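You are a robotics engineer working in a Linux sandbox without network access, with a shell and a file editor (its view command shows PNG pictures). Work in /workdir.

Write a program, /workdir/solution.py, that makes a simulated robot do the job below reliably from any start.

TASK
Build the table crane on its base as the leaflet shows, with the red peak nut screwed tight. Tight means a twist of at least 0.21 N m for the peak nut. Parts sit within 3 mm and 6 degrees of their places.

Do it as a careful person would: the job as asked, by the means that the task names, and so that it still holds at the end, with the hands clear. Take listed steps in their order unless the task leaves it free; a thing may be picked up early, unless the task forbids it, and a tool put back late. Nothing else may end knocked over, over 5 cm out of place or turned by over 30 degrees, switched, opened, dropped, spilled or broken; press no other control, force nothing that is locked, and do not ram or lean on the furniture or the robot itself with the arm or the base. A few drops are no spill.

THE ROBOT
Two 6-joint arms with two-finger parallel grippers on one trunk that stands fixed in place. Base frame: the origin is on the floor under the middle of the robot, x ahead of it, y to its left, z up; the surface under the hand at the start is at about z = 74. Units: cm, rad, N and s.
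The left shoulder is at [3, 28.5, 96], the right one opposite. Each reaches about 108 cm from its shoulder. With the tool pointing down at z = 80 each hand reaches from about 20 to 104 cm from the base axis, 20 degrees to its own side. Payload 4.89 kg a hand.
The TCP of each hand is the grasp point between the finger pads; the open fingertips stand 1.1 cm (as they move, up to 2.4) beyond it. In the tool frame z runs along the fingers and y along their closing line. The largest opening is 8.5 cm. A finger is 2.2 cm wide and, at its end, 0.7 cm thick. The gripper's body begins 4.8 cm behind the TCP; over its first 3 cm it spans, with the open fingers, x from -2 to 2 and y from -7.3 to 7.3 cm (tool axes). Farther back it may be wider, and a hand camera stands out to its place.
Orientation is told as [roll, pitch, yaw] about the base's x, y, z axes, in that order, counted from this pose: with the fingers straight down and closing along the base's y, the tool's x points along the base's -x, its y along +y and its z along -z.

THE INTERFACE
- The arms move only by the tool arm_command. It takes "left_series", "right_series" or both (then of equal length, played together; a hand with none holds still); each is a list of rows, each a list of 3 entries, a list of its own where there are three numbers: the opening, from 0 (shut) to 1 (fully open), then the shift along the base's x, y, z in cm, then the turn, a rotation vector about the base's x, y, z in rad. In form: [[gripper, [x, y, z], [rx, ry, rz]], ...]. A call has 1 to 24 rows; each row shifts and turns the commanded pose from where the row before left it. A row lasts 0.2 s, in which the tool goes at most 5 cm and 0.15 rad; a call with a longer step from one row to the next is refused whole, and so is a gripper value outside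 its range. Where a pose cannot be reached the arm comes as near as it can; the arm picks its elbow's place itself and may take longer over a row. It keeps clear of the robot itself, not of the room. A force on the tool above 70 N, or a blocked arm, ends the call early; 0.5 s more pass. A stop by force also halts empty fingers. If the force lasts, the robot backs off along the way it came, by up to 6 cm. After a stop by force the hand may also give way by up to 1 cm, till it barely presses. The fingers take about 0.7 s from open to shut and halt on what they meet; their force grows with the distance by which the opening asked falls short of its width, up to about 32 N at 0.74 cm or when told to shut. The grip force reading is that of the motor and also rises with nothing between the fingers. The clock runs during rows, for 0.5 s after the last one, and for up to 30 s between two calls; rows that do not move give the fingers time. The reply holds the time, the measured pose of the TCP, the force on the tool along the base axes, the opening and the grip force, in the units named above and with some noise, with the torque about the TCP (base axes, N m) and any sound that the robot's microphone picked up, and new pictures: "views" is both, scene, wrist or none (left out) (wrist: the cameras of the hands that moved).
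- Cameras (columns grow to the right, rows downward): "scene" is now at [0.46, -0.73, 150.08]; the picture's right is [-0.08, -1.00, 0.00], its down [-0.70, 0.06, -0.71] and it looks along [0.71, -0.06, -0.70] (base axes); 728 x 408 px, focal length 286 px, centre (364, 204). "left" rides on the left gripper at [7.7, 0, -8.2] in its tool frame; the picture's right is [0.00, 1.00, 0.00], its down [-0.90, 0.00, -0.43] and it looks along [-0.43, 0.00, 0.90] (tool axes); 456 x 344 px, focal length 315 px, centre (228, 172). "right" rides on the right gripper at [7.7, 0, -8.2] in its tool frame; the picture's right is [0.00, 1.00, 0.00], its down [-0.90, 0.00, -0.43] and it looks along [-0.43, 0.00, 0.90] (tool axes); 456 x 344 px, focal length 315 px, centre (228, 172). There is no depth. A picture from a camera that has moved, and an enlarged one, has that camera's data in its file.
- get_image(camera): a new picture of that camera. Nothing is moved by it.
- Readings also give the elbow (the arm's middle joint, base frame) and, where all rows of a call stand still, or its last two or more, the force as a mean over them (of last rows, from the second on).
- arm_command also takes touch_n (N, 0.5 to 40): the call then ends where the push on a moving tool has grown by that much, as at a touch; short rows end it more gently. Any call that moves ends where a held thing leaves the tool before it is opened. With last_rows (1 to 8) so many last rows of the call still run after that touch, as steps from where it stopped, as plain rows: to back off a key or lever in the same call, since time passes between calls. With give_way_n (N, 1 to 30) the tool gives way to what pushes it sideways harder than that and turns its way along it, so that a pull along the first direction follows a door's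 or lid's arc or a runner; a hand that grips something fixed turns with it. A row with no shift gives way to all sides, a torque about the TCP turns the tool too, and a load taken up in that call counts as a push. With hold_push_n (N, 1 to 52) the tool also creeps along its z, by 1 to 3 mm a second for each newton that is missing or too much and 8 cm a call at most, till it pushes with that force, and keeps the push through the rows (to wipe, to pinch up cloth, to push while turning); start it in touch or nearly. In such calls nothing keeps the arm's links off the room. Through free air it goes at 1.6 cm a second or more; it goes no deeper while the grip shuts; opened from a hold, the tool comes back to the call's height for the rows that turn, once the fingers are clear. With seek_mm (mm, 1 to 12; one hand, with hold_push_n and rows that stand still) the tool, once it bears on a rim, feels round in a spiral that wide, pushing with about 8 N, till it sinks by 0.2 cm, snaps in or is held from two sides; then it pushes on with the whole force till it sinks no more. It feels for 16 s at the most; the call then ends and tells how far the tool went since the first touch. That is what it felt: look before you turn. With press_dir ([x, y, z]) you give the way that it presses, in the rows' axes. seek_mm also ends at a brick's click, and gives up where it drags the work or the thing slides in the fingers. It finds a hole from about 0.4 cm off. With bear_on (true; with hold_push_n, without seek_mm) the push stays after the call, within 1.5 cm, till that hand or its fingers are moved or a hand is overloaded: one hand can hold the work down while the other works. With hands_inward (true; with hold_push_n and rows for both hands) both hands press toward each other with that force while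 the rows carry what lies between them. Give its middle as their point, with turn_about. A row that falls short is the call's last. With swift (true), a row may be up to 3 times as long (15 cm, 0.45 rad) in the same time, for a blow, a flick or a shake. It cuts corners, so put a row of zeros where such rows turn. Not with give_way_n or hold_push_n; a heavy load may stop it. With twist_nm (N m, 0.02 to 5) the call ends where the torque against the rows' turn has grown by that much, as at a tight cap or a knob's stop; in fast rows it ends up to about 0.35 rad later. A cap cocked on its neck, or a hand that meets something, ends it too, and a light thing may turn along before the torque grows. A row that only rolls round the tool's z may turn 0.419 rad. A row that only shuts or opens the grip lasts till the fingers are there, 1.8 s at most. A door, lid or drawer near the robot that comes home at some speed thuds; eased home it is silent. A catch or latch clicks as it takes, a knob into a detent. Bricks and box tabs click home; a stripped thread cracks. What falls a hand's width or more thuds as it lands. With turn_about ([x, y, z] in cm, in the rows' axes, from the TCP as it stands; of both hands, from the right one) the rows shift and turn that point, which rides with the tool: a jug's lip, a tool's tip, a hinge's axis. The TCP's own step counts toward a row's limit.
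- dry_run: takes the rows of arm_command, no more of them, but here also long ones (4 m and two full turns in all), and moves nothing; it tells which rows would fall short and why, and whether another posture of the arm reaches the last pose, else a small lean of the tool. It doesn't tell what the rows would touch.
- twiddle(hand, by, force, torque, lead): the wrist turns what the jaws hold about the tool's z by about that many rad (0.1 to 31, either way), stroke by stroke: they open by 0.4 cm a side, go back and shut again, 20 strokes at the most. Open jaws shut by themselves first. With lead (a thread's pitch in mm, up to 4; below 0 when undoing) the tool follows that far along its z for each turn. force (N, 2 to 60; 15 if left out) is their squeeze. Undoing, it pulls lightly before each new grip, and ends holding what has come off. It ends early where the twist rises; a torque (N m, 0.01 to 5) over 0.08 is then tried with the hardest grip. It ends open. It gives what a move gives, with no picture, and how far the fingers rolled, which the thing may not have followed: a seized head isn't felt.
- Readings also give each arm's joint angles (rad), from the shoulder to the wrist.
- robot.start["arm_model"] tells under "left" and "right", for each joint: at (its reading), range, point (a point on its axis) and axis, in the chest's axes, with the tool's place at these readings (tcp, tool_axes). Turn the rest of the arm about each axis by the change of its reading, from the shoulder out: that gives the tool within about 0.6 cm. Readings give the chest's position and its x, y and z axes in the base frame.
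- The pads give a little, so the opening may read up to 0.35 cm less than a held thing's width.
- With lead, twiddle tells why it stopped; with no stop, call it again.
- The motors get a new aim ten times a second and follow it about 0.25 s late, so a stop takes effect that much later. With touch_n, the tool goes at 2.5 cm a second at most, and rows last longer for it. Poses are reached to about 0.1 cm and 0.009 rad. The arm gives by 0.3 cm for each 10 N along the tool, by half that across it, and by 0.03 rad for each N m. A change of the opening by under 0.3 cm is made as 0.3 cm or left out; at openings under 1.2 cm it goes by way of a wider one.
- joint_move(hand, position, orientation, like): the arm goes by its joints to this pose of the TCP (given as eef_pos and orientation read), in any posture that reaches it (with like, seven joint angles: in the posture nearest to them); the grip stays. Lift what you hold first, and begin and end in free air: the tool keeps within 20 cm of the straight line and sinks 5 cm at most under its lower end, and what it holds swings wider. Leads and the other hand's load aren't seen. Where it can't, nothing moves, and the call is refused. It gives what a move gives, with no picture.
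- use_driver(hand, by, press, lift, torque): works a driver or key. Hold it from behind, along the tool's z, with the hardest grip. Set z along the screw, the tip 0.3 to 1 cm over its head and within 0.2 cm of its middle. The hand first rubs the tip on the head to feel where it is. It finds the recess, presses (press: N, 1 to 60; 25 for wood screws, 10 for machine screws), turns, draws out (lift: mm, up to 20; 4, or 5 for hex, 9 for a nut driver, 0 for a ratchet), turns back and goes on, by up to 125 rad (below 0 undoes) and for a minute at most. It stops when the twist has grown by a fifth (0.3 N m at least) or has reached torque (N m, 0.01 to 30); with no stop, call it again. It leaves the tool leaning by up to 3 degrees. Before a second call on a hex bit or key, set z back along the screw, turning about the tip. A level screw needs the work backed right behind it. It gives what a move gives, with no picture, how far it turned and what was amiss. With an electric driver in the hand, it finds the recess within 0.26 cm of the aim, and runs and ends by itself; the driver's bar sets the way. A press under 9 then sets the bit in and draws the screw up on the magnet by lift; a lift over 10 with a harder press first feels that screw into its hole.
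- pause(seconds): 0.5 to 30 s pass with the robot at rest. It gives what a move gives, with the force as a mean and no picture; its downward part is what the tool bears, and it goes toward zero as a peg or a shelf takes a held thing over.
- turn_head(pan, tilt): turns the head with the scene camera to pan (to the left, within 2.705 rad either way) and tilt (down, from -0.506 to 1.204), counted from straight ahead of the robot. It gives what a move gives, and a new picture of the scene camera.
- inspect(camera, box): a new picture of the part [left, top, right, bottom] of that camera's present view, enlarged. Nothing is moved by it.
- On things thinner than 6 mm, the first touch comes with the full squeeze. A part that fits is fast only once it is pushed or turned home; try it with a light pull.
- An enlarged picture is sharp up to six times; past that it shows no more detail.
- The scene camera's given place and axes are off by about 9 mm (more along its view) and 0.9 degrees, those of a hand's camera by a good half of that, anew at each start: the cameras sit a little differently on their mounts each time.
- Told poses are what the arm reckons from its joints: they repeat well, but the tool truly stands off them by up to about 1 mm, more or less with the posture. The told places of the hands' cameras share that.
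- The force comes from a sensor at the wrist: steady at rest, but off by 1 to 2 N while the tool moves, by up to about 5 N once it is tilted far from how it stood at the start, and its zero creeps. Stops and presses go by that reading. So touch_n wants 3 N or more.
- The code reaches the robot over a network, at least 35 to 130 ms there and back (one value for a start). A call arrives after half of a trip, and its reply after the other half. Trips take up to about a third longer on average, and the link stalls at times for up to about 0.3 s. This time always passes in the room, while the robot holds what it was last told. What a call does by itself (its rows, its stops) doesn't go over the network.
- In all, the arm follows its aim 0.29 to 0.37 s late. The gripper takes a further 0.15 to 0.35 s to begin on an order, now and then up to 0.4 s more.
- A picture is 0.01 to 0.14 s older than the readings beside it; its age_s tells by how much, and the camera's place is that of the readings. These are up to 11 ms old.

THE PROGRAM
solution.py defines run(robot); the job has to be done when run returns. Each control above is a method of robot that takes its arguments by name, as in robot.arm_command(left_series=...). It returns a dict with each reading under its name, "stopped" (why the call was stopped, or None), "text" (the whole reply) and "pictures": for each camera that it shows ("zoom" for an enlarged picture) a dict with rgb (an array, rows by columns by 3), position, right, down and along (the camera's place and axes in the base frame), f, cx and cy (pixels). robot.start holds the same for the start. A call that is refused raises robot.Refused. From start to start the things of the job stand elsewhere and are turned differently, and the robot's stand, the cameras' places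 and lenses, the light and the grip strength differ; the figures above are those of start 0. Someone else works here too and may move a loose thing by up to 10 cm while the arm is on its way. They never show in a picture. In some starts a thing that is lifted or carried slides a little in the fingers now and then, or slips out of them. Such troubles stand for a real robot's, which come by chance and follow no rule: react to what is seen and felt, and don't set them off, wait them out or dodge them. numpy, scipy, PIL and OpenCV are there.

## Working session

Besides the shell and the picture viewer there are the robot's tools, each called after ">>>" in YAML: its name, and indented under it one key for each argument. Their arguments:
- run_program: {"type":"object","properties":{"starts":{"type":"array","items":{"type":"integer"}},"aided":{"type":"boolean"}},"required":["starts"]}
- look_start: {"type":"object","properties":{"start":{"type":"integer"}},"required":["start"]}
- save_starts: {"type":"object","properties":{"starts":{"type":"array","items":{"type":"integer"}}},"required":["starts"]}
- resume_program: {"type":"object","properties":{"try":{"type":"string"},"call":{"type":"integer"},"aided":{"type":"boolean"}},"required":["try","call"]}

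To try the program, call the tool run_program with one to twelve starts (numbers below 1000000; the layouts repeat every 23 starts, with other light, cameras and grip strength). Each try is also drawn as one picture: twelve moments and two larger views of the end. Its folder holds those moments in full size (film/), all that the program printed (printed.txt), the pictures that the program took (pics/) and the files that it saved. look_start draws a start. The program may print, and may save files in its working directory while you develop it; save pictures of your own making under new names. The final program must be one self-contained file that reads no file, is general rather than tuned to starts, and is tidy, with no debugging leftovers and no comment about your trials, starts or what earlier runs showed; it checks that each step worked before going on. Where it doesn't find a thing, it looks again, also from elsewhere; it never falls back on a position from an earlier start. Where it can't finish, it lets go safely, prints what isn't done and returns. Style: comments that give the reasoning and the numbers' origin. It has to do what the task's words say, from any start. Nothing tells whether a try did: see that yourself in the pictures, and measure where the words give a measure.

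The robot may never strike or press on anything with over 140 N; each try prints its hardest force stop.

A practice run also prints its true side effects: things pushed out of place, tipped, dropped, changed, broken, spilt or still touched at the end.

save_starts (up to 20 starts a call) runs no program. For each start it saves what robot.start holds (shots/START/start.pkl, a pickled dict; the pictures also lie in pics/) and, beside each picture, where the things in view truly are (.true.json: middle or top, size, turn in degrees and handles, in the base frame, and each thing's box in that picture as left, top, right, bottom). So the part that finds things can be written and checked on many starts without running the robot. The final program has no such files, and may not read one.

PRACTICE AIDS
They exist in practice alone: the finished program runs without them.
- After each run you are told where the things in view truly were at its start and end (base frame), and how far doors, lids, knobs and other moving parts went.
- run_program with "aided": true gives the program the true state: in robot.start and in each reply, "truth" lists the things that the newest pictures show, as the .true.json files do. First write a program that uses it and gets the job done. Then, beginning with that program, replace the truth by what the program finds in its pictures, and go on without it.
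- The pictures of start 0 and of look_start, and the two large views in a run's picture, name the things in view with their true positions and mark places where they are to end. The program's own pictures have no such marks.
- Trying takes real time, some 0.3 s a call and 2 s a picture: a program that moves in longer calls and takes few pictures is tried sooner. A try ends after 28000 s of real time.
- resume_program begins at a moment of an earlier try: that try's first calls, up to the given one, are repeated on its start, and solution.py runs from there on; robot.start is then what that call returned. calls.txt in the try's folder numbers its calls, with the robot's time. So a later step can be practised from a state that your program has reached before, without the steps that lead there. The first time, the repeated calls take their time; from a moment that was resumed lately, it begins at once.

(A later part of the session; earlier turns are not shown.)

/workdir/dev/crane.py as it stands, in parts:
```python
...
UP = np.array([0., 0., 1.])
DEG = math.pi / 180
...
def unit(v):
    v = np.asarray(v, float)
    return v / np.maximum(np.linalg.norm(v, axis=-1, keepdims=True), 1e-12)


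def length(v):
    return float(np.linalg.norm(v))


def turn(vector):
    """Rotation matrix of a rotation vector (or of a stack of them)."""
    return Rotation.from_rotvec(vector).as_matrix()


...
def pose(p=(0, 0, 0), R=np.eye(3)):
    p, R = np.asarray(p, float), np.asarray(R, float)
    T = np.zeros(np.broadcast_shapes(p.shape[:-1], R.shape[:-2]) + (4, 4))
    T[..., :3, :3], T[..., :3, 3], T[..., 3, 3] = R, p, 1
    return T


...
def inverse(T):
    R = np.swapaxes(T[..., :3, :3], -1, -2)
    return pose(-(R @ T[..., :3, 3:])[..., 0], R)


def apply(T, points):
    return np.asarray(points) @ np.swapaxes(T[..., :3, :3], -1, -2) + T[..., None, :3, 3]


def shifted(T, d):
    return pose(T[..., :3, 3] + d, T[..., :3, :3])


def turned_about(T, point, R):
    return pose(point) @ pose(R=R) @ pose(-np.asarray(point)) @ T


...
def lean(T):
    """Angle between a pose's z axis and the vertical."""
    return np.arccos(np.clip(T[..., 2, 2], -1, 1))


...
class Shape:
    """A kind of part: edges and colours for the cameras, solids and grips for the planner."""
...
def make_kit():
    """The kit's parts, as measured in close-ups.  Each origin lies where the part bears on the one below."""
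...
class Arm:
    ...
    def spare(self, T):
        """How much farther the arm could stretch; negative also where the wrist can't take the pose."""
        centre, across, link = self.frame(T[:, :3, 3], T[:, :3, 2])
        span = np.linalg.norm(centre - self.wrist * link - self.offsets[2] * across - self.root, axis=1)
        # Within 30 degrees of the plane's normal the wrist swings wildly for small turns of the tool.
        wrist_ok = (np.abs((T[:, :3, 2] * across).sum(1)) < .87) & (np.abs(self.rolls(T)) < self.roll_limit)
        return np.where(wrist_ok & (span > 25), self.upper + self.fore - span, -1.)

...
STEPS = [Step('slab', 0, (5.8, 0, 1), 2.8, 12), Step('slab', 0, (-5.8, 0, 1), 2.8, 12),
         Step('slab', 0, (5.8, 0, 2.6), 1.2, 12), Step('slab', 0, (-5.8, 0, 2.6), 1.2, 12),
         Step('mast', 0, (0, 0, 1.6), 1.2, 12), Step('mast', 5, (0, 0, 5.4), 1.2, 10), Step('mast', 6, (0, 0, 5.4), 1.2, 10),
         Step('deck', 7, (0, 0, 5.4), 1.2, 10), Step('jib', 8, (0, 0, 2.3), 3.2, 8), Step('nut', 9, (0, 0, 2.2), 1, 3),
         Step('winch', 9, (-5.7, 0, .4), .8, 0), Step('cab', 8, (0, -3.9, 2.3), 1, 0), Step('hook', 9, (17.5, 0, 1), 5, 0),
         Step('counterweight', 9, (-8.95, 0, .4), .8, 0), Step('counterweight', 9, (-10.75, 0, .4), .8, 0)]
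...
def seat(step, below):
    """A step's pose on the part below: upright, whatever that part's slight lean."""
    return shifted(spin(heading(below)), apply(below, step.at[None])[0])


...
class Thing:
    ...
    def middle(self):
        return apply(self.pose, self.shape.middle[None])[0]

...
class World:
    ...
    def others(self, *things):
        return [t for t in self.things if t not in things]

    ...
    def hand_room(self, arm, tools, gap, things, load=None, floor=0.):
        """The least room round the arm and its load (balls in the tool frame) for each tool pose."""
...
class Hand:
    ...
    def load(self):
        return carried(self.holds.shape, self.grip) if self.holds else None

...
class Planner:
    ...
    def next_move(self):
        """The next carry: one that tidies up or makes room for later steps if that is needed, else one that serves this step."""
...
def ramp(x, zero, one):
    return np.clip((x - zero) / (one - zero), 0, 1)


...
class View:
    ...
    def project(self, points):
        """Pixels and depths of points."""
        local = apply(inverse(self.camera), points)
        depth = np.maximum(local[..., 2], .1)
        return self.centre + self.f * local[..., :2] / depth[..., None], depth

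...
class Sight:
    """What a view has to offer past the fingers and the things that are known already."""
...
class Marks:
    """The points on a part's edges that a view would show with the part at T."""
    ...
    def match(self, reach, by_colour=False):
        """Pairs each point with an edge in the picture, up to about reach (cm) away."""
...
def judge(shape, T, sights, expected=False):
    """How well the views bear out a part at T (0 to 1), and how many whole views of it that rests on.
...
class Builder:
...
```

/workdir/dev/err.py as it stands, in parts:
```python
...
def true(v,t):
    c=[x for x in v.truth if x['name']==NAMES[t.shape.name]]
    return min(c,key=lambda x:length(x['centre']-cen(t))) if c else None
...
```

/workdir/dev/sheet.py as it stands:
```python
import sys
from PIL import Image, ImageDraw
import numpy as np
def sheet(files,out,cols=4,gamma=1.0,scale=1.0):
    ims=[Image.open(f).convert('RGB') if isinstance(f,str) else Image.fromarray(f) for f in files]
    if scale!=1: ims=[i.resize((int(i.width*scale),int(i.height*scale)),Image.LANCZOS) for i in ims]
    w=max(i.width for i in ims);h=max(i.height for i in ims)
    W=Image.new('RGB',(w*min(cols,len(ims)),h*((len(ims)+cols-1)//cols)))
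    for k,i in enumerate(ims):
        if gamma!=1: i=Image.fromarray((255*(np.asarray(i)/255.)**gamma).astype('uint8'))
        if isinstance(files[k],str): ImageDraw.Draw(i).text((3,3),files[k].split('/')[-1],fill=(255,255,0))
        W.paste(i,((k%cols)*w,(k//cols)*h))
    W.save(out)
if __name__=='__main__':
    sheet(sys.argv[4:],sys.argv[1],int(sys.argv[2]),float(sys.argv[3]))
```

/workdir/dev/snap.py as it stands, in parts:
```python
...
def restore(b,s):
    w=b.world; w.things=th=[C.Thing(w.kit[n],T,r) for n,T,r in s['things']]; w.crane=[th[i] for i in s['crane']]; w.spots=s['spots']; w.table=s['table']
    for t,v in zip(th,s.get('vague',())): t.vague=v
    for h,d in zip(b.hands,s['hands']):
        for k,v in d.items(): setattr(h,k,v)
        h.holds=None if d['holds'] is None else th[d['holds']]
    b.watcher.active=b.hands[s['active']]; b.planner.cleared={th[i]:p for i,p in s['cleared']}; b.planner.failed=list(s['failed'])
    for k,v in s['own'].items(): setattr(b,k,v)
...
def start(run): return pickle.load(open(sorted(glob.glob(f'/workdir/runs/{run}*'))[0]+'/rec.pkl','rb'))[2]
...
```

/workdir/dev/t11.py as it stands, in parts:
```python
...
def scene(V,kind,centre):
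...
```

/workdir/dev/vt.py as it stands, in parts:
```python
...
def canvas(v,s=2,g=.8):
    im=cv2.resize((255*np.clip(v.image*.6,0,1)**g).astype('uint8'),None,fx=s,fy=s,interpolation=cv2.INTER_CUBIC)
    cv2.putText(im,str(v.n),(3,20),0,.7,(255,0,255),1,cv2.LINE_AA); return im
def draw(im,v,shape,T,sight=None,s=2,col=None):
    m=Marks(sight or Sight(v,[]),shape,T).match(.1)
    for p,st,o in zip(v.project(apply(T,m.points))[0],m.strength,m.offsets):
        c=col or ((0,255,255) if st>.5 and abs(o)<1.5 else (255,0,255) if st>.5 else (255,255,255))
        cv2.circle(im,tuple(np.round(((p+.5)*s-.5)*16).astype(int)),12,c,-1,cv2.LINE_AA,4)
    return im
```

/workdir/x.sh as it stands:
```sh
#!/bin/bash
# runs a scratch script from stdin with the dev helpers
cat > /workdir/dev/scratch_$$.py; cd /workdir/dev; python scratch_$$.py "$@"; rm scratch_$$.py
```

```bash
cd /workdir && ./x.sh <<'EOF'
import json,glob,collections
d=collections.defaultdict(list)
for f in sorted(glob.glob('/workdir/shots/*/pics/*scene.true.json'))[:30]:
    j=json.load(open(f))
    for t in (j if isinstance(j,list) else j.get('things',[])):
        if t['name'] in('hook block','peak nut','slewing deck','crane jib'): d[t['name']].append((t.get('tilt'),round(t['centre'][2],2)))
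for k,v in d.items(): print(k,v)
print(j[:2] if isinstance(j,list) else j)
from crane import *
K=make_kit()
for n in('hook','nut'): print(n,lean(K[n].rests[0])/DEG)
EOF
grep -n "" runs/017_start4/notes.txt | tail -62 | cut -c1-150; tail -30 runs/017_start10/notes.txt | cut -c1-150; head -40 runs/017_start10/notes.txt | cut -c1-150
```

```text
slewing deck [(0, 76.7), (0, 76.7), (0, 76.7), (0, 76.7), (0, 76.7), (0, 76.7), (0, 76.7), (0, 76.7), (0, 76.7), (0, 76.7), (0, 76.7), (0, 76.7), (0, 76.7), (0, 76.7), (0, 76.7), (0, 76.7), (0, 76.7), (0, 76.7), (0, 76.7), (0, 76.7)]
crane jib [(0, 75.1), (0, 75.1), (0, 75.1), (0, 75.1), (0, 75.1), (0, 75.1), (0, 75.1), (0, 75.1), (0, 75.1), (0, 75.1), (0, 75.1), (0, 75.1), (0, 75.1), (0, 75.1), (0, 75.1), (0, 75.1), (0, 75.1), (0, 75.1), (0, 75.1), (0, 75.1)]
hook block [(80, 74.9), (80, 74.9), (80, 74.9), (80, 74.9), (80, 74.9), (80, 74.9), (80, 74.9), (80, 74.9), (80, 74.9), (80, 74.9), (80, 74.9), (80, 74.9), (80, 74.9), (80, 74.9), (80, 74.9), (80, 74.9), (80, 74.9), (80, 74.9), (80, 74.9), (80, 74.9)]
peak nut [(100, 75.3), (100, 75.3), (100, 75.3), (100, 75.3), (100, 75.3), (100, 75.3), (100, 75.3), (100, 75.3), (100, 75.3), (100, 75.3), (100, 75.3), (100, 75.3), (100, 75.3), (100, 75.3), (100, 75.3), (100, 75.3), (100, 75.3), (100, 75.3), (100, 75.3), (100, 75.3)]
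{'time_s': 0.0, 'things': [{'name': 'crane base', 'centre': [71.0, 4.7, 75.9], 'size': [16.0, 13.0, 3.8], 'yaw': 107.0, 'tilt': 0, 'foot_top_z': [74.0, 77.8], 'box': [322, 207, 371, 241]}, {'name': 'ballast slab', 'centre': [91.7, 25.8, 74.8], 'size': [3.6, 9.0, 1.6], 'yaw': 78.0, 'tilt': 0, 'foot_top_z': [74.0, 75.6], 'box': [291, 180, 306, 197]}, {'name': 'ballast slab', 'centre': [70.2, 39.6, 74.8], 'size': [3.6, 9.0, 1.6], 'yaw': 170.0, 'tilt': 0, 'foot_top_z': [74.0, 75.6], 'box': [239, 219, 267, 231]}, {'name': 'ballast slab', 'centre': [65.9, 21.4, 74.8], 'size': [3.6, 9.0, 1.6], 'yaw': -14.0, 'tilt': 0, 'foot_top_z': [74.0, 75.6], 'box': [286, 226, 313, 240]}, {'name': 'ballast slab', 'centre': [86.0, -0.8, 74.8], 'size': [3.6, 9.0, 1.6], 'yaw': 169.0, 'tilt': 0, 'foot_top_z': [74.0, 75.6], 'box': [349, 191, 371, 201]}, {'name': 'mast section', 'centre': [64.3, -34.7, 77.3], 'size': [4.4, 4.4, 6.6], 'yaw': 100.0, 'tilt': 0, 'foot_top_z': [74.0, 80.6], 'box': [445, 221, 465, 241]}, {'name': 'mast section', 'centre': [65.2, -21.3, 77.3], 'size': [4.4, 4.4, 6.6], 'yaw': 12.0, 'tilt': 0, 'foot_top_z': [74.0, 80.6], 'box': [409, 219, 426, 240]}, {'name': 'mast section', 'centre': [78.6, -45.3, 77.3], 'size': [4.4, 4.4, 6.6], 'yaw': 10.0, 'tilt': 0, 'foot_top_z': [74.0, 80.6], 'box': [462, 194, 481, 213]}, {'name': 'slewing deck', 'centre': [95.8, -29.5, 76.7], 'size': [5.4, 8.1, 5.5], 'yaw': -107.0, 'tilt': 0, 'foot_top_z': [74.0, 79.5], 'box': [418, 170, 430, 186]}, {'name': 'crane jib', 'centre': [96.3, 0.8, 75.1], 'size': [30.8, 3.6, 2.2], 'yaw': -86.0, 'tilt': 0, 'foot_top_z': [74.0, 76.2], 'box': [321, 176, 390, 186]}, {'name': 'crane cab', 'centre': [71.7, -25.6, 75.5], 'size': [3.0, 2.8, 3.0], 'yaw': 93.0, 'tilt': 0, 'foot_top_z': [74.0, 77.0], 'box': [420, 213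, 431, 224]}, {'name': 'counterweight', 'centre': [63.0, 46.6, 75.5], 'size': [1.2, 2.8, 3.0], 'yaw': -94.0, 'tilt': 0, 'foot_top_z': [74.0, 77.0], 'box': [222, 233, 231, 245]}, {'name': 'counterweight', 'centre': [72.2, 20.3, 75.5], 'size': [1.2, 2.8, 3.0], 'yaw': -11.0, 'tilt': 0, 'foot_top_z': [74.0, 77.0], 'box': [301, 215, 309, 223]}, {'name': 'crane winch', 'centre': [67.1, 29.8, 75.5], 'size': [3.0, 2.6, 3.0], 'yaw': 40.0, 'tilt': 0, 'foot_top_z': [74.0, 77.0], 'box': [272, 224, 283, 236]}, {'name': 'hook block', 'centre': [73.7, -15.5, 74.9], 'size': [2.4, 2.4, 6.6], 'yaw': -154.0, 'tilt': 80, 'foot_top_z': [72.9, 76.8], 'box': [390, 214, 405, 221]}, {'name': 'peak nut', 'centre': [98.8, -19.5, 75.3], 'size': [2.8, 2.8, 4.4], 'yaw': -137.0, 'tilt': 100, 'foot_top_z': [73.5, 77.0], 'box': [396, 172, 405, 180]}]}
hook 80.1588682403656
nut 100.40771131249008
208:258   701 1597 in hand cab 0.77 [-0.00 0.00 -0.00] [0.05 0.12 0.01] 3.00
209:258   701 1597 built deck 0.74 0.48 [0.01 0.02 0.01] [-0.15 0.05 -0.08]
210:260   702 1602 in hand cab 0.78 [-0.00 0.00 0.00] [0.03 0.08 0.02] 3.00
211:260   702 1602 built deck 0.75 0.88 [-0.02 0.01 -0.00] [0.03 0.05 0.01]
212:261   704 1606 above [-0.01 0.02 1.76]
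213:263   706 1619 ease 0.45 None [-0.01 0.00 0.46] 0.79 0.83 0.06 0.43
214:267   712 1632 built deck 0.84 0.31 [0.03 -0.03 0.01] [-0.12 -0.13 -0.29]
215:267   712 1632 seated cab 0.89 1.00 [-0.01 -0.06 0.04] [0.18 -0.06 0.54]
216:267   712 1633 move right hook True 0.99 40.00 38.92 
217:270   719 1643 refit hook 0.41 [0.12 0.06]
218:270   719 1643 refit hook 0.87 [0.39 0.02]
219:271   722 1646 at pick None [-0.03 0.04 0.02]
220:272   723 1649 gap 2.35 2.40
221:275   730 1669 in hand hook 0.84 [-0.00 0.02 0.00] [0.01 0.02 -0.01] 2.35
222:275   730 1669 built jib 0.88 0.21 [0.01 0.08 0.01] [0.04 0.42 -0.47]
223:277   732 1673 in hand hook 0.85 [0.00 -0.00 0.01] [-0.01 0.02 0.01] 2.35
224:277   732 1673 built jib 0.88 0.43 [0.01 -0.00 -0.01] [0.09 0.00 0.00]
225:278   734 1676 above [0.08 0.04 5.73]
226:280   738 1688 ease 3.30 None [0.06 0.05 3.23] 0.87 0.85 0.05 0.23
227:282   743 1704 ease 0.45 None [0.04 0.03 0.43] 0.87 0.84 0.09 0.27
228:286   748 1718 built jib 0.69 0.14 [0.06 -0.01 -0.00] [0.39 0.05 -0.12]
229:286   748 1718 seated hook 0.88 0.45 [0.05 -0.05 0.06] [0.35 0.33 0.36]
230:286   748 1719 move left counterweight True 0.11 0.00 0.00 
231:289   757 1732 refit counterweight 0.83 [0.04 0.00]
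232:290   761 1738 at pick None [0.03 0.04 0.03]
233:291   762 1740 gap 2.80 2.80
234:293   766 1747 in hand counterweight 0.75 [0.00 -0.00 0.07] [-0.04 -0.09 0.05] 2.80
235:293   766 1747 built jib 0.89 0.35 [0.02 0.02 -0.01] [0.43 -0.51 0.33]
236:295   767 1750 in hand counterweight 0.65 [0.00 0.00 -0.01] [0.01 -0.05 -0.00] 2.80
237:295   767 1750 built jib 0.90 0.68 [0.00 0.01 0.01] [0.06 -0.00 0.03]
238:296   768 1753 above [0.00 -0.07 1.49]
239:298   771 1760 ease 0.45 None [0.02 0.04 0.43] 0.89 0.86 0.00 0.27
240:302   776 1771 built jib 0.93 0.41 [-0.01 0.00 -0.00] [-0.12 0.24 -0.07]
241:302   776 1771 seated counterweight 0.87 0.76 [0.00 0.04 -0.03] [0.57 -0.02 0.52]
242:302   776 1772 move left counterweight True 0.15 0.00 0.00 
243:304   781 1780 refit counterweight 0.89 [0.05 0.02]
244:305   785 1784 at pick None [-0.03 -0.06 0.00]
245:306   786 1786 gap 2.80 2.80
246:308   790 1796 in hand counterweight 0.80 [-0.49 0.00 1.53] [0.06 9.24 0.05] 2.80
247:308   790 1796 built jib 0.86 0.29 [0.08 -0.01 -0.01] [-0.12 -0.45 0.04]
248:310   792 1800 in hand counterweight 0.73 [-0.38 0.04 -0.73] [0.01 -1.88 -0.07] 2.80
249:310   792 1800 built jib 0.89 0.58 [-0.02 -0.00 0.01] [-0.08 0.27 -0.03]
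250:311   794 1803 above [0.06 -0.01 1.50]
251:313   796 1808 ease 0.45 None [-0.01 -0.00 0.37] 0.90 0.74 0.06 0.17
252:317   801 1821 built jib 0.82 0.31 [0.01 -0.02 -0.00] [0.02 -0.32 0.00]
253:317   801 1821 seated counterweight 0.86 0.77 [0.06 0.02 0.06] [0.40 0.60 0.36]
254:321   806 1829 built base 0.75 0.35 [-0.03 0.01 -0.01] [0.01 0.01 0.33]
255:321   806 1829 built slab 0.90 0.51 [-0.08 -0.08 0.01] [-0.02 -0.02 -0.18]
256:321   806 1829 built slab 0.87 0.90 [-0.05 0.02 0.01] [-0.10 0.15 -0.11]
257:321   806 1829 built mast 0.94 0.10 [0.23 0.03 0.01] [0.01 -0.02 -3.19]
258:321   806 1829 built mast 0.78 0.11 [-0.01 -0.05 0.01] [-0.01 -0.12 4.26]
259:321   806 1829 built mast 0.82 0.12 [-0.02 -0.05 0.01] [0.00 -0.02 5.64]
260:321   806 1829 built deck 0.74 0.46 [0.07 0.02 0.05] [-0.26 0.08 -0.19]
261:321   806 1829 built jib 0.80 1.31 [-0.06 -0.01 0.06] [0.09 0.66 -0.39]
262:321   806 1830 built nut 0.79 2.00 [-0.02 -0.01 -0.00] [0.01 0.03 -1.28]
263:321   806 1830 built winch 0.75 1.60 [0.10 0.10 -0.03] [-0.46 -0.41 -0.18]
264:321   806 1830 built cab 0.84 1.93 [-0.00 0.09 0.09] [-0.13 -0.02 -0.64]
265:321   806 1830 built hook 0.89 0.59 [-0.06 0.06 0.01] [-0.27 0.10 0.15]
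266:321   806 1830 built counterweight 0.89 1.33 [0.33 -0.01 -0.04] [0.09 -0.17 -0.23]
267:321   806 1830 built counterweight 0.74 1.39 [-0.10 -0.04 -0.04] [-0.09 -0.68 -0.58]
268:321   806 1830 twist -0.06 [-0.06 0.03 20.13] [0.24 0.10 -0.06]
269:321   806 1830 !! The crane is built and its nut is tight.
557  1276 3042 built mast 0.96 0.15 [0.03 -0.02 0.00] [0.01 -0.01 -0.23]
557  1276 3042 built mast 0.81 0.33 [-0.08 0.07 0.01] [0.05 0.03 -0.27]
557  1276 3042 built mast 0.87 0.32 [-0.01 0.03 0.01] [0.04 -0.03 0.01]
557  1276 3042 built deck 0.73 0.51 [0.02 0.03 0.00] [-0.01 0.02 -0.35]
557  1276 3043 built jib 0.70 0.77 [0.01 0.01 0.02] [0.10 0.45 -0.08]
557  1276 3043 built nut 0.82 2.00 [-0.05 0.01 -0.04] [0.02 0.00 -0.11]
557  1276 3043 built winch 0.66 1.32 [0.00 0.02 -0.06] [-0.12 -0.44 -0.65]
557  1276 3043 built cab 0.91 2.00 [-0.00 0.01 0.00] [-0.06 -0.06 -0.14]
557  1276 3043 built hook 0.67 0.15 [-0.01 -0.02 0.12] [-0.10 -0.44 0.02]
557  1276 3043 built counterweight 0.94 1.17 [-0.00 0.03 -0.09] [-0.12 -0.43 0.02]
557  1276 3043 built counterweight 0.97 0.87 [-0.02 0.03 -0.10] [-0.09 -0.44 0.67]
557  1276 3043 twist -5.37 [0.03 -0.04 20.11] [-0.40 0.24 -5.37]
557  1276 3043 !! Step 16: no hand reaches the nut.
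565  1290 3076 built base 0.78 0.65 [0.00 -0.03 0.00] [-0.00 0.00 0.05]
565  1290 3076 built slab 0.85 1.33 [-0.01 0.01 -0.00] [0.02 -0.02 -0.27]
565  1290 3076 built slab 0.81 0.38 [-0.00 -0.01 -0.00] [0.00 -0.00 -0.49]
565  1290 3076 built mast 0.98 0.17 [0.01 -0.03 0.00] [0.02 -0.02 -0.06]
565  1290 3076 built mast 0.81 0.22 [-0.06 0.00 -0.00] [-0.02 -0.00 0.07]
565  1290 3076 built mast 0.91 0.33 [-0.00 -0.02 -0.00] [-0.06 0.01 0.65]
565  1290 3076 built deck 0.74 0.49 [-0.01 -0.01 -0.00] [-0.01 -0.04 0.05]
565  1290 3076 built jib 0.71 0.80 [-0.02 0.01 0.00] [0.01 -0.11 -0.04]
565  1290 3076 built nut 0.83 2.00 [0.03 -0.01 0.01] [-0.01 -0.04 0.12]
565  1290 3077 built winch 0.65 1.29 [0.02 -0.01 0.01] [0.01 0.10 0.55]
565  1290 3077 built cab 0.91 2.00 [-0.01 0.00 -0.00] [0.00 0.09 0.12]
565  1290 3077 built hook 0.67 0.18 [-0.00 -0.03 0.08] [-0.11 -0.33 -0.44]
565  1290 3077 built counterweight 0.93 1.16 [0.01 -0.02 0.01] [-0.00 0.10 0.26]
565  1290 3077 built counterweight 0.97 0.86 [0.00 -0.02 0.02] [-0.02 0.11 -0.17]
565  1290 3077 twist -5.41 [0.01 -0.03 20.11] [-0.40 0.13 -5.41]
565  1290 3077 !! Step 16: no hand reaches the nut.
565  1290 3077 !! Gave up: step 16 went wrong too often. Not built in: nothing. The nut is tight.
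 18    24   43 found base 0.72 [89.73 5.46 74.61] 1.64 True
 26    47   87 calibrated right [0.28 -0.06 0.29 0.01 0.00 0.01 -0.74 0.26 0.13 -0.01] [0.91 0.88 0.89 0.86]
 35    76  133 calibrated left [0.47 0.10 0.40 -0.01 0.01 -0.01 -0.76 0.22 -0.03 0.01] [0.91 0.86 0.90 0.89]
 35    76  136 found mast 0.83 [81.08 -39.75 77.06] 0.75 True
 35    76  136 found mast 0.79 [71.04 -9.43 77.06] 0.96 True
 35    76  137 found mast 0.81 [77.26 -17.03 77.06] 0.62 True
 35    76  138 found jib 0.80 [101.71 -22.60 74.86] 0.24 True
 35    76  141 found deck 0.70 [73.20 -29.64 75.66] 0.95 True
 35    76  142 found slab 0.94 [79.54 45.91 74.86] 0.58 True
 35    76  144 found slab 0.83 [80.16 26.21 74.86] 0.53 True
 35    76  145 found slab 0.91 [68.83 2.06 74.86] 1.64 True
 35    76  147 found slab 0.80 [98.61 21.68 74.86] 0.89 True
 35    76  150 found cab 0.75 [86.54 -32.29 75.56] 1.00 True
 35    76  152 found winch 0.75 [94.12 28.22 75.36] 0.32 True
 35    76  154 found nut 0.79 [92.24 -11.59 75.42] 100.54 True
 35    76  155 found hook 0.73 [87.50 -11.54 75.42] 80.12 True
 35    76  157 found counterweight 0.86 [72.69 10.08 75.56] 0.80 True
 35    76  158 found counterweight 0.82 [71.22 36.04 75.56] 0.84 True
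 35    76  159 found stand 0.78 [89.57 -26.97 76.71] 0.21 True
 35    76  170 move left base False 0 10.00 10.00 
 37   100  192 refit base 0.90 [0.05 0.02]
 38   103  197 at pick None [-0.02 0.06 -0.00]
 39   104  198 gap 3.00 3.00
 43   111  210 built base 0.92 0.79 [-0.06 0.01 -0.02] [0.01 0.10 0.55]
 43   111  213 move right slab True 0.44 0.00 0.00 
 46   122  226 refit slab 0.95 [0.07 0.01]
 47   125  229 at pick None [0.07 -0.02 0.06]
 48   127  233 gap 3.60 3.60
 50   130  239 in hand slab 0.97 [-0.00 -0.01 0.06] [0.15 0.07 0.24] 3.60
 50   130  239 built base 0.86 0.48 [0.04 0.02 -0.01] [0.09 -0.16 -1.01]
 52   132  244 in hand slab 0.97 [-0.00 0.00 -0.00] [0.08 0.06 0.02] 3.60
 52   132  244 built base 0.83 0.90 [-0.02 -0.01 -0.01] [-0.02 -0.01 -0.05]
 53   133  246 above [0.03 0.02 3.55]
 55   141  259 push stopped in row 15 (right hand): the force on the [0.02 0.06 -0.02] [-0.70 -1.00 1.80]
 58   144  265 built base 0.82 0.73 [0.02 0.01 0.01] [-0.03 0.07 0.02]
 58   144  265 seated slab 1.00 0.91 [0.01 -0.04 -0.01] [-0.06 -0.33 -0.24]
 58   144  266 move left slab True 0.70 170.00 10.00 
 61   153  278 refit slab 0.93 [0.23 0.01]
 62   157  282 at pick None [0.02 0.01 -0.06]
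 63   159  285 gap 3.60 3.60
```

```bash
cd /workdir && cat > dev/sag1.py <<'EOF'
from err import *
def joined(parts,point):
    whole=Shape('top',1,'any')
    for part in parts:
        T,shape=part.pose,part.shape
        whole.edges.append(np.c_[apply(T,shape.edges[:,:3]),(shape.edges[:,3:12].reshape(-1,3,3)@T[:3,:3].T).reshape(-1,9),shape.edges[:,12:]])
        whole.hulls+=[(planes@inverse(T),apply(T,corners),colour) for planes,corners,colour in shape.hulls]
    whole.edges,whole.middle=np.vstack(whole.edges),point
    return whole
def agree(m): return m.lengths@(m.strength*ramp(np.abs(m.offsets),1.5,.5))/(m.lengths.sum()+1)
def setup(v):
    deck=[t for t in v.things if t.shape.name=='deck'][0]
    parts=[t for t in v.things if t is not v.held and t.middle[2]>deck.pose[2,3]]
    point=v.held.pose[:3,3].copy(); point[2]=deck.pose[2,3]+3
    out=(point-deck.pose[:3,3])*[1,1,0]; r=length(out); out=unit(out)
    return deck,parts,point,out,r
if __name__=='__main__':
  for run in sys.argv[1].split(','):
    V=load(run); print(run); ref=None
    for n,v in V.items():
        if v.tag=='put_in': ref=v
        if v.tag!='ease_in': continue
        deck,parts,point,out,r=setup(v); top=joined(parts,point)
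        s0=Sight(ref,[t for t in ref.things if t is ref.held or t.middle[2]<deck.pose[2,3]]); s1=Sight(v,[t for t in v.things if t not in parts])
        t0=time.time()
        before=fit(top,np.eye(4),[s0],[.1,.1,.05,.01,.01,.02],(.2,.1))
        a0=agree(Marks(s0,top,before).match(.1)); res=[]
        for s in (0,.15,.3,.45,.6,.75,.9):
            T=turned_about(before,deck.pose[:3,3]+2.2*out,turn(s/(r-2.2)*np.cross(UP,out)))
            T=fit(top,T,[s1],[.1,.1,.02,.004,.004,.02],(.2,.12,.08))
            m=Marks(s1,top,T).match(.1)
            res.append((agree(m),apply(T,[point])[0]-apply(before,[point])[0]))
        k=np.argmax([x[0] for x in res]); j=[x for x in v.truth if x['name']=='crane jib']; j0=[x for x in ref.truth if x['name']=='crane jib']
        print(n,v.held.shape.name,'h %.2f'%(v.held.pose[2,3]),'ref %.2f'%a0,np.array([x[0] for x in res]).round(2),'d',(res[k][1]@np.c_[out,np.cross(UP,out),UP]).round(2),'px %.0f'%m.lengths.sum(),'truth',(j[0]['tilt'],np.round(j[0]['foot_top_z'][0]-j0[0]['foot_top_z'][0],1)) if j and j0 else '','%.1fs'%(time.time()-t0))
EOF
cd dev && python sag1.py 017_start6,017_start4,017_start1/,017_start10
```

```text
017_start6
228 winch h 95.00 ref 0.73 [0.71 0.48 0.28 0.18 0.15 0.16 0.14] d [ 0.02 -0.    0.02] px 2228 truth (0, np.float64(0.0)) 0.3s
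245 cab h 94.60 ref 0.63 [0.74 0.38 0.37 0.19 0.14 0.13 0.08] d [ 0.01  0.04 -0.  ] px 1663 truth (0, np.float64(0.0)) 0.4s
262 hook h 98.38 ref 0.88 [0.87 0.62 0.54 0.49 0.45 0.41 0.41] d [-0.04  0.01 -0.01] px 990 truth (0, np.float64(0.0)) 0.3s
264 hook h 95.46 ref 0.88 [0.46 0.6  0.58 0.87 0.61 0.57 0.5 ] d [ 0.06  0.03 -0.46] px 559 truth (2, np.float64(-0.6)) 0.3s
272 hook h 98.42 ref 0.89 [0.87 0.68 0.57 0.5  0.46 0.41 0.43] d [ 0.01  0.03 -0.02] px 1001 truth (0, np.float64(0.0)) 0.4s
274 hook h 95.49 ref 0.89 [0.52 0.63 0.59 0.9  0.68 0.6  0.5 ] d [ 0.1   0.01 -0.46] px 560 truth (2, np.float64(-0.5)) 0.3s
282 hook h 98.33 ref 0.86 [0.85 0.53 0.55 0.43 0.42 0.37 0.35] d [-0.05 -0.01  0.  ] px 1019 truth (0, np.float64(0.0)) 0.3s
284 hook h 95.57 ref 0.86 [0.68 0.44 0.48 0.51 0.55 0.86 0.86] d [ 0.16 -0.01 -0.86] px 596 truth (3, np.float64(-1.0)) 0.3s
292 hook h 98.37 ref 0.86 [0.86 0.57 0.58 0.48 0.42 0.39 0.38] d [ 0.01 -0.    0.01] px 1000 truth (0, np.float64(0.0)) 0.3s
294 hook h 95.44 ref 0.86 [0.46 0.58 0.61 0.88 0.58 0.57 0.46] d [ 0.05  0.02 -0.42] px 554 truth (2, np.float64(-0.6)) 0.2s
302 hook h 98.45 ref 0.85 [0.86 0.57 0.5  0.47 0.44 0.41 0.38] d [-0.05  0.    0.02] px 1006 truth (0, np.float64(0.0)) 0.3s
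304 hook h 95.46 ref 0.85 [0.52 0.56 0.57 0.67 0.63 0.56 0.54] d [ 0.11 -0.01 -0.42] px 556 truth (2, np.float64(-0.7)) 0.3s
312 hook h 98.44 ref 0.85 [0.87 0.61 0.6  0.51 0.45 0.41 0.42] d [-0.04  0.01 -0.02] px 994 truth (0, np.float64(0.0)) 0.3s
314 hook h 95.45 ref 0.85 [0.49 0.62 0.63 0.88 0.58 0.58 0.49] d [ 0.04  0.06 -0.43] px 549 truth (2, np.float64(-0.5)) 0.2s
340 hook h 98.27 ref 0.81 [0.85 0.73 0.56 0.47 0.45 0.45 0.44] d [0.05 0.02 0.01] px 840 truth (0, np.float64(0.0)) 0.4s
342 hook h 95.47 ref 0.81 [0.5  0.54 0.75 0.78 0.56 0.51 0.52] d [ 0.06  0.03 -0.44] px 765 truth (2, np.float64(-0.6)) 0.4s
017_start4
239 winch h 94.98 ref 0.90 [0.9  0.32 0.3  0.25 0.2  0.14 0.18] d [-0.03  0.   -0.  ] px 1190 truth (0, np.float64(0.0)) 0.3s
255 cab h 94.91 ref 0.63 [0.66 0.42 0.29 0.33 0.25 0.17 0.21] d [-0.09  0.03  0.01] px 2306 truth (0, np.float64(0.0)) 0.4s
263 cab h 94.51 ref 0.61 [0.69 0.44 0.27 0.31 0.22 0.18 0.21] d [-0.08  0.01  0.  ] px 2217 truth (0, np.float64(0.0)) 0.4s
280 hook h 98.25 ref 0.75 [0.68 0.51 0.53 0.37 0.34 0.32 0.36] d [ 0.05  0.06 -0.  ] px 530 truth (0, np.float64(0.0)) 0.4s
282 hook h 95.45 ref 0.75 [0.53 0.68 0.59 0.46 0.36 0.43 0.45] d [ 0.15  0.04 -0.15] px 667 truth (1, np.float64(-0.2)) 0.4s
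298 counterweight h 94.87 ref 0.66 [0.59 0.37 0.29 0.24 0.12 0.25 0.22] d [ 0.   -0.01 -0.  ] px 1104 truth (0, np.float64(0.0)) 0.5s
313 counterweight h 94.80 ref 0.57 [0.54 0.44 0.5  0.33 0.39 0.35 0.33] d [-0.02 -0.   -0.02] px 873 truth (0, np.float64(0.0)) 0.5s
017_start1/
273 winch h 94.96 ref 0.78 [0.79 0.27 0.26 0.27 0.31 0.36 0.2 ] d [-0.03  0.01  0.01] px 1297 truth (0, np.float64(-0.1)) 0.3s
290 cab h 94.55 ref 0.63 [0.67 0.41 0.16 0.13 0.16 0.09 0.11] d [-0.02 -0.01 -0.  ] px 1782 truth (0, np.float64(0.0)) 0.4s
306 hook h 98.41 ref 0.72 [0.67 0.64 0.42 0.39 0.36 0.32 0.33] d [-0.01 -0.01 -0.  ] px 554 truth (0, np.float64(0.0)) 0.4s
308 hook h 95.45 ref 0.72 [0.57 0.39 0.41 0.37 0.33 0.31 0.25] d [-0.   -0.02  0.02] px 681 truth (0, np.float64(0.0)) 0.4s
324 counterweight h 94.92 ref 0.67 [0.61 0.32 0.3  0.3  0.16 0.21 0.22] d [-0.03 -0.01 -0.01] px 958 truth (0, np.float64(0.0)) 0.5s
361 counterweight h 95.00 ref 0.72 [0.7  0.73 0.73 0.67 0.54 0.49 0.29] d [ 0.05 -0.03 -0.17] px 1942 truth (1, np.float64(-0.2)) 0.6s
017_start10
381 winch h 95.00 ref 0.89 [0.91 0.4  0.54 0.27 0.29 0.28 0.17] d [-0.02  0.01 -0.01] px 1095 truth (0, np.float64(0.0)) 0.3s
398 cab h 94.90 ref 0.50 [0.51 0.19 0.11 0.1  0.1  0.08 0.09] d [ 0.05 -0.02 -0.  ] px 1060 truth (1, np.float64(0.0)) 0.4s
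406 cab h 95.03 ref 0.50 [0.52 0.56 0.21 0.08 0.14 0.12 0.09] d [ 0.13 -0.06 -0.17] px 1060 truth (2, np.float64(-0.1)) 0.4s
414 cab h 95.10 ref 0.49 [0.54 0.17 0.14 0.08 0.12 0.09 0.1 ] d [-0.01 -0.01  0.  ] px 1077 truth (0, np.float64(0.0)) 0.4s
422 cab h 94.93 ref 0.49 [0.36 0.59 0.26 0.08 0.12 0.09 0.09] d [ 0.23 -0.02 -0.16] px 1097 truth (5, np.float64(-0.1)) 0.4s
430 cab h 94.61 ref 0.54 [0.31 0.2  0.08 0.07 0.13 0.11 0.1 ] d [-0.12 -0.03 -0.  ] px 1088 truth (0, np.float64(0.0)) 0.4s
446 hook h 98.42 ref 0.81 [0.81 0.58 0.44 0.42 0.39 0.41 0.37] d [0.   0.04 0.  ] px 861 truth (0, np.float64(0.0)) 0.4s
448 hook h 95.44 ref 0.81 [0.68 0.4  0.31 0.32 0.27 0.21 0.31] d [ 0.03  0.01 -0.02] px 515 truth (0, np.float64(-0.1)) 0.4s
479 counterweight h 94.89 ref 0.72 [0.65 0.48 0.31 0.31 0.29 0.24 0.26] d [-0.06  0.01  0.  ] px 1436 truth (0, np.float64(0.0)) 0.6s
525 counterweight h 94.87 ref 0.69 [0.7  0.61 0.61 0.29 0.29 0.28 0.27] d [-0.   -0.02  0.  ] px 575 truth (0, np.float64(0.0)) 0.7s
```

```bash
cd /workdir && ./x.sh <<'EOF'
from err import *
V=load('017_start4',range(305,325))
ims=[]
for n,v in V.items():
    print(n,v.tag,[(x['centre'],x['tilt'],x['yaw']) for x in v.truth if x['name']=='counterweight'])
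    im=canvas(v)
    cws=[t for t in v.things if t.shape.name=='counterweight']
    for t in cws: draw(im,v,t.shape,t.pose,Sight(v,[x for x in v.things if x is not t]))
    c=v.project(cws[-1].middle[None])[0][0]*2
    x0=int(np.clip(c[0]-250,0,912-500)); y0=int(np.clip(c[1]-220,0,688-440))
    ims.append(np.vstack([im[y0:y0+440,x0:x0+500],canvas(v)[y0:y0+440,x0:x0+500]]))
cv2.imwrite('/workdir/pics/o.png',np.hstack(ims[-4:])[...,::-1])
EOF
```

```text
308 put_in [([69.3, -2.3, 96.0], 0, -28.0), ([67.8, -1.6, 101.5], 1, -28.0)]
310 put_in [([69.3, -2.3, 96.0], 0, -28.0), ([67.4, -1.4, 98.9], 8, -28.0)]
313 ease_in [([69.3, -2.3, 96.0], 0, -28.0), ([67.1, -1.3, 97.0], 6, -28.0)]
317 look_back [([69.4, -2.4, 96.0], 8, -28.0), ([68.1, -1.7, 96.3], 22, -28.0)]
319 look_at [([69.4, -2.4, 96.0], 8, -28.0), ([68.1, -1.7, 96.3], 22, -28.0)]
321 look_at [([69.4, -2.4, 96.0], 8, -28.0), ([68.1, -1.7, 96.3], 22, -28.0)]
```

View /workdir/pics/o.png

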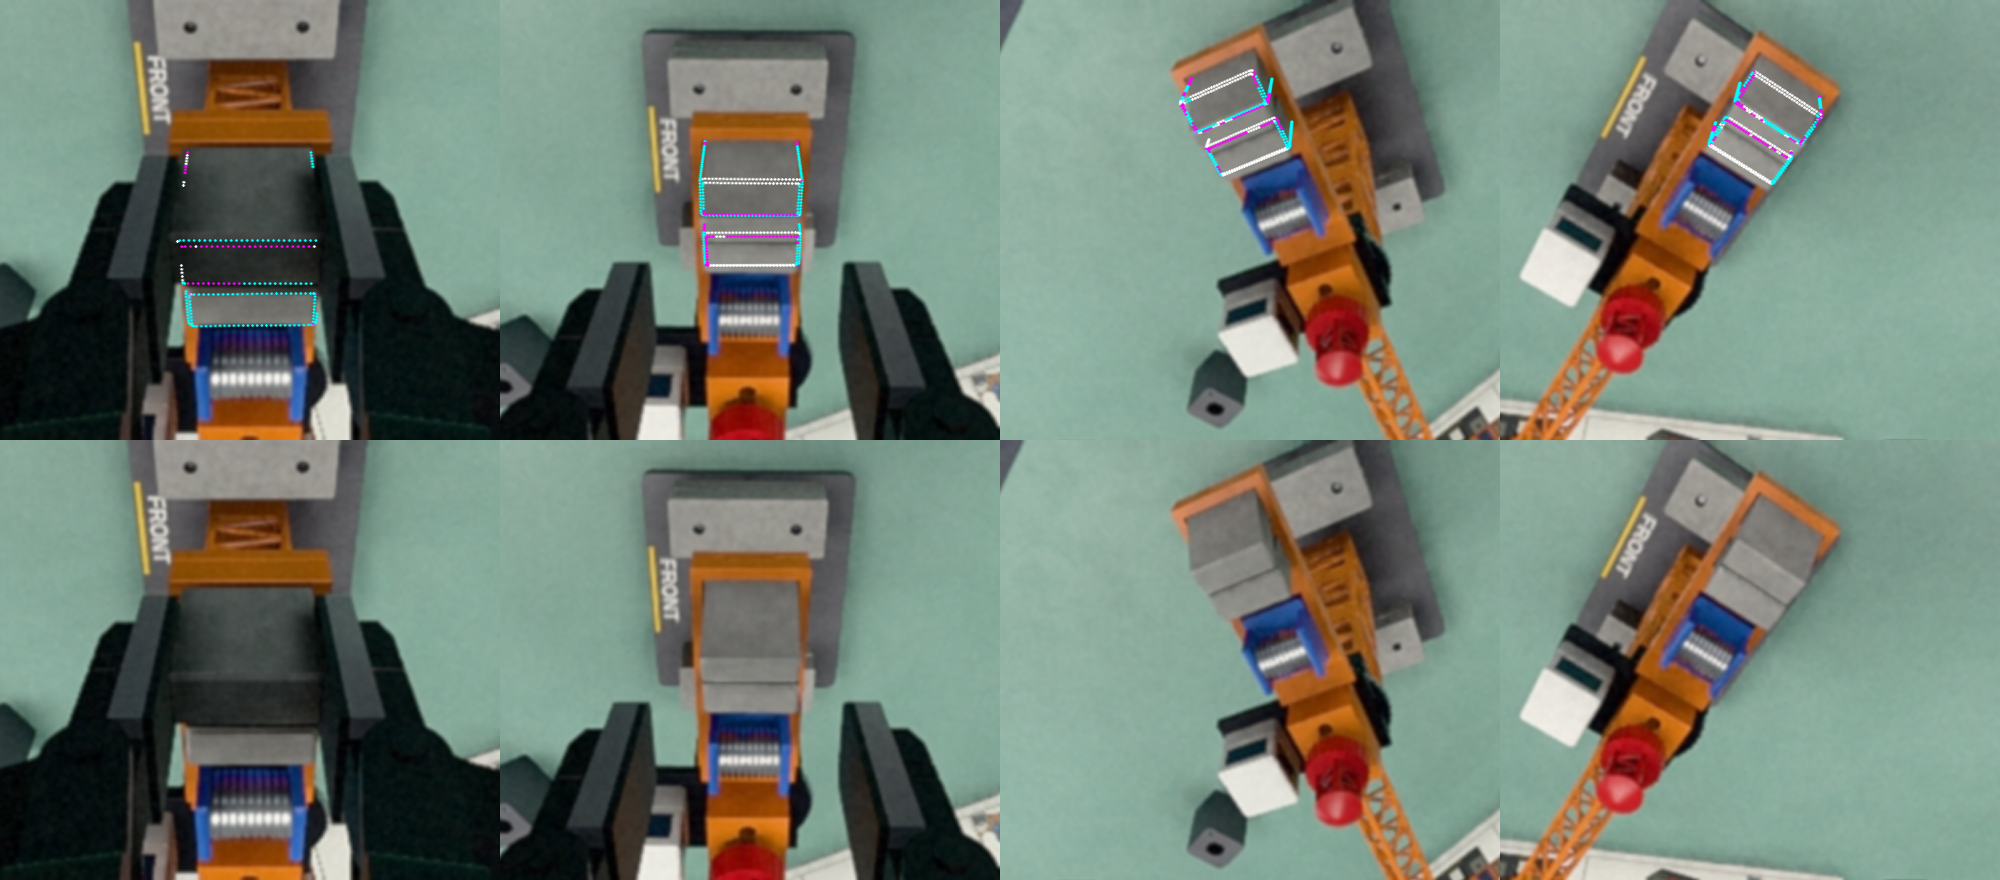

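```bash
cd /workdir && ./x.sh <<'EOF'
from err import *
def rivals(shape,T,sights):
    out=[]
    for a,ang in itertools.product((0,1),(-.4,-.2,.2,.4)):
        P=shifted(T@pose(R=turn(ang*np.eye(3)[a])),.3*UP)
        P=fit(shape,P,sights,LEANING/3,(.5,.3,.15,.1)); out.append((judge(shape,P,sights,True)[0],P))
    return out
for run in('017_start4','017_start1/','017_start10','017_start6'):
    V=load(run); ns=sorted(V)
    groups=[[n] for n in ns if V[n].tag=='look_back' and V[ns[ns.index(n)-1]].tag=='ease_in']
    groups+=[ns[-2:]]
    for g in groups:
        v=V[g[0]]; deck=[t for t in v.things if t.shape.name=='deck'][0]
        prev=V[ns[ns.index(g[0])-1]]
        for t in v.things:
            if t.shape.name in('winch','cab','hook','counterweight') and t.middle[2]>90 and (len(g)>1 or t.shape.name==prev.held.shape.name and length((t.middle-prev.held.middle)[:2])<.8):
                t0=time.time()
                s=[Sight(V[n],[x for x in v.things if x is not t]) for n in g]
                T=fit(t.shape,t.pose,s,[.1,.1,.1,.03,.03,.05],(.3,.15,.1)); s0=judge(t.shape,T,s,True)[0]
                R=[(sc,P) for sc,P in rivals(t.shape,T,s) if lean(P)>9*DEG or P[2,3]-T[2,3]>.35]
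                b=max(R,key=first,default=(0,T)); x=true(v,t)
                print(run,g,t.shape.name,'seated %.2f rival %.2f lean %.0f'%(s0,b[0],lean(b[1])/DEG),'true tilt',x and x['tilt'],'%.1fs'%(time.time()-t0))
EOF
```

```text
017_start4 [243] winch seated 0.75 rival 0.63 lean 12 true tilt 0 0.2s
017_start4 [267] cab seated 0.89 rival 0.69 lean 21 true tilt 0 0.1s
017_start4 [286] hook seated 0.88 rival 0.86 lean 20 true tilt 0 0.1s
017_start4 [302] counterweight seated 0.87 rival 0.77 lean 15 true tilt 0 0.1s
017_start4 [317] counterweight seated 0.86 rival 0.95 lean 19 true tilt 22 0.1s
017_start4 [319, 321] cab seated 0.84 rival 0.63 lean 14 true tilt 0 0.2s
017_start4 [319, 321] winch seated 0.76 rival 0.64 lean 13 true tilt 0 0.3s
017_start4 [319, 321] hook seated 0.88 rival 0.89 lean 21 true tilt 0 0.2s
017_start4 [319, 321] counterweight seated 0.76 rival 0.94 lean 20 true tilt 22 0.2s
017_start4 [319, 321] counterweight seated 0.64 rival 0.78 lean 18 true tilt 8 0.2s
017_start1/ [277] winch seated 0.71 rival 0.64 lean 12 true tilt 0 0.1s
017_start1/ [294] cab seated 0.90 rival 0.73 lean 20 true tilt 0 0.1s
017_start1/ [312] hook seated 0.94 rival 0.90 lean 7 true tilt 0 0.1s
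017_start1/ [328] counterweight seated 0.84 rival 0.76 lean 9 true tilt 0 0.1s
017_start1/ [365] counterweight seated 0.83 rival 0.79 lean 7 true tilt 0 0.1s
017_start1/ [367, 369] cab seated 0.89 rival 0.76 lean 9 true tilt 0 0.2s
017_start1/ [367, 369] winch seated 0.63 rival 0.61 lean 10 true tilt 0 0.3s
017_start1/ [367, 369] hook seated 0.88 rival 0.87 lean 20 true tilt 0 0.2s
017_start1/ [367, 369] counterweight seated 0.85 rival 0.72 lean 9 true tilt 0 0.2s
017_start1/ [367, 369] counterweight seated 0.84 rival 0.64 lean 24 true tilt 0 0.2s
017_start10 [385] winch seated 0.72 rival 0.60 lean 12 true tilt 0 0.1s
017_start10 [434] cab seated 0.90 rival 0.65 lean 10 true tilt 0 0.1s
017_start10 [452] hook seated 0.94 rival 0.80 lean 24 true tilt 0 0.1s
017_start10 [483] counterweight seated 0.84 rival 0.77 lean 12 true tilt 0 0.1s
017_start10 [529] counterweight seated 0.93 rival 0.86 lean 10 true tilt 180 0.1s
017_start10 [563, 565] cab seated 0.91 rival 0.81 lean 28 true tilt 0 0.2s
017_start10 [563, 565] winch seated 0.66 rival 0.66 lean 9 true tilt 0 0.3s
017_start10 [563, 565] hook seated 0.67 rival 0.68 lean 10 true tilt 0 0.2s
017_start10 [563, 565] counterweight seated 0.94 rival 0.95 lean 11 true tilt 0 0.2s
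017_start10 [563, 565] counterweight seated 0.96 rival 0.84 lean 24 true tilt 180 0.2s
017_start6 [232] winch seated 0.79 rival 0.71 lean 9 true tilt 0 0.1s
017_start6 [249] cab seated 0.90 rival 0.74 lean 9 true tilt 0 0.1s
017_start6 [346] hook seated 0.03 rival 0.03 lean 24 true tilt 32 0.1s
017_start6 [356, 359] cab seated 0.27 rival 0.34 lean 19 true tilt 90 0.2s
017_start6 [356, 359] winch seated 0.00 rival 0.00 lean 23 true tilt 103 0.3s
```

```bash
cd /workdir && ./x.sh <<'EOF'
from vt import *
import snap
S=snap.start('017_start1/'); b=Builder(type('R',(),{'start':S})); snap.restore(b,snap.load('017_start1/')[328])
w=b.world; m=b.planner.next_move(); print(m.hand.side,m.grip.pitch/DEG,m.grip.width,m.grip.tool[:3,3],m.cost)
for gap in(m.grip.open,m.grip.width+.5,m.grip.width):
    for h in(0,1.5):
        T=shifted(m.place,h*UP)
        print(gap,h,m.hand.arm.spare(T[None]),[(t.shape.name,round(w.hand_room(m.hand.arm,T[None],gap,[t])[0],2)) for t in w.others(m.thing) if w.hand_room(m.hand.arm,T[None],gap,[t])[0]<1])
V=load('017_start1/',[335]); v=V[335]; w.things=v.things; jib=[t for t in v.things if t.shape.name=='jib'][0]
grip=inverse(v.held.pose)@v.tool; P=seat(STEPS[-1],jib.pose)@grip
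for gap in (3.8,3.3): print([(t.shape.name,round(w.hand_room(m.hand.arm,P[None],gap,[t])[0],2)) for t in w.others(v.held) if w.hand_room(m.hand.arm,P[None],gap,[t])[0]<1])
EOF
```

```text
Traceback (most recent call last):
  File "/workdir/dev/scratch_7465.py", line 3, in <module>
    S=snap.start('017_start1/'); b=Builder(type('R',(),{'start':S})); snap.restore(b,snap.load('017_start1/')[328])
  File "/workdir/dev/snap.py", line 23, in start
    def start(run): return pickle.load(open(sorted(glob.glob(f'/workdir/runs/{run}*'))[0]+'/rec.pkl','rb'))[2]
                                       ~~~~^^^^^^^^^^^^^^^^^^^^^^^^^^^^^^^^^^^^^^^^^^^^^^^^^^^^^^^^^^^^^^^
NotADirectoryError: [Errno 20] Not a directory: '/workdir/runs/017_start1/calls.txt/rec.pkl'
```

```bash
cd /workdir && ./x.sh <<'EOF'
from vt import *
import snap
S=snap.start('017_start1'); b=Builder(type('R',(),{'start':S})); snap.restore(b,snap.load('017_start1')[328])
w=b.world; m=b.planner.next_move(); print(m.hand.side,m.grip.pitch/DEG,m.grip.width,m.grip.tool[:3,3],m.cost)
for gap in(m.grip.open,m.grip.width+.5,m.grip.width):
    for h in(0,1.5):
        T=shifted(m.place,h*UP)
        print(gap,h,m.hand.arm.spare(T[None]),[(t.shape.name,round(w.hand_room(m.hand.arm,T[None],gap,[t])[0],2)) for t in w.others(m.thing) if w.hand_room(m.hand.arm,T[None],gap,[t])[0]<1])
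V=load('017_start1/',[335]); v=V[335]; w.things=v.things; jib=[t for t in v.things if t.shape.name=='jib'][0]
grip=inverse(v.held.pose)@v.tool; P=seat(STEPS[-1],jib.pose)@grip
for gap in (3.8,3.3): print([(t.shape.name,round(w.hand_room(m.hand.arm,P[None],gap,[t])[0],2)) for t in w.others(v.held) if w.hand_room(m.hand.arm,P[None],gap,[t])[0]<1])
EOF
```

```text
left 0.0 2.8 [0.    0.    3.064] 0.5137682981155118
3.8 0 [4.636] [('jib', np.float64(0.2)), ('counterweight', np.float64(0.64))]
3.8 1.5 [4.124] [('counterweight', np.float64(0.64))]
3.3 0 [4.636] [('jib', np.float64(-0.03)), ('counterweight', np.float64(0.44))]
3.3 1.5 [4.124] [('counterweight', np.float64(0.44))]
2.8 0 [4.636] [('jib', np.float64(-0.15)), ('counterweight', np.float64(0.26))]
2.8 1.5 [4.124] [('counterweight', np.float64(0.26))]
[('jib', np.float64(0.2)), ('counterweight', np.float64(0.64))]
[('jib', np.float64(-0.03)), ('counterweight', np.float64(0.44))]
```

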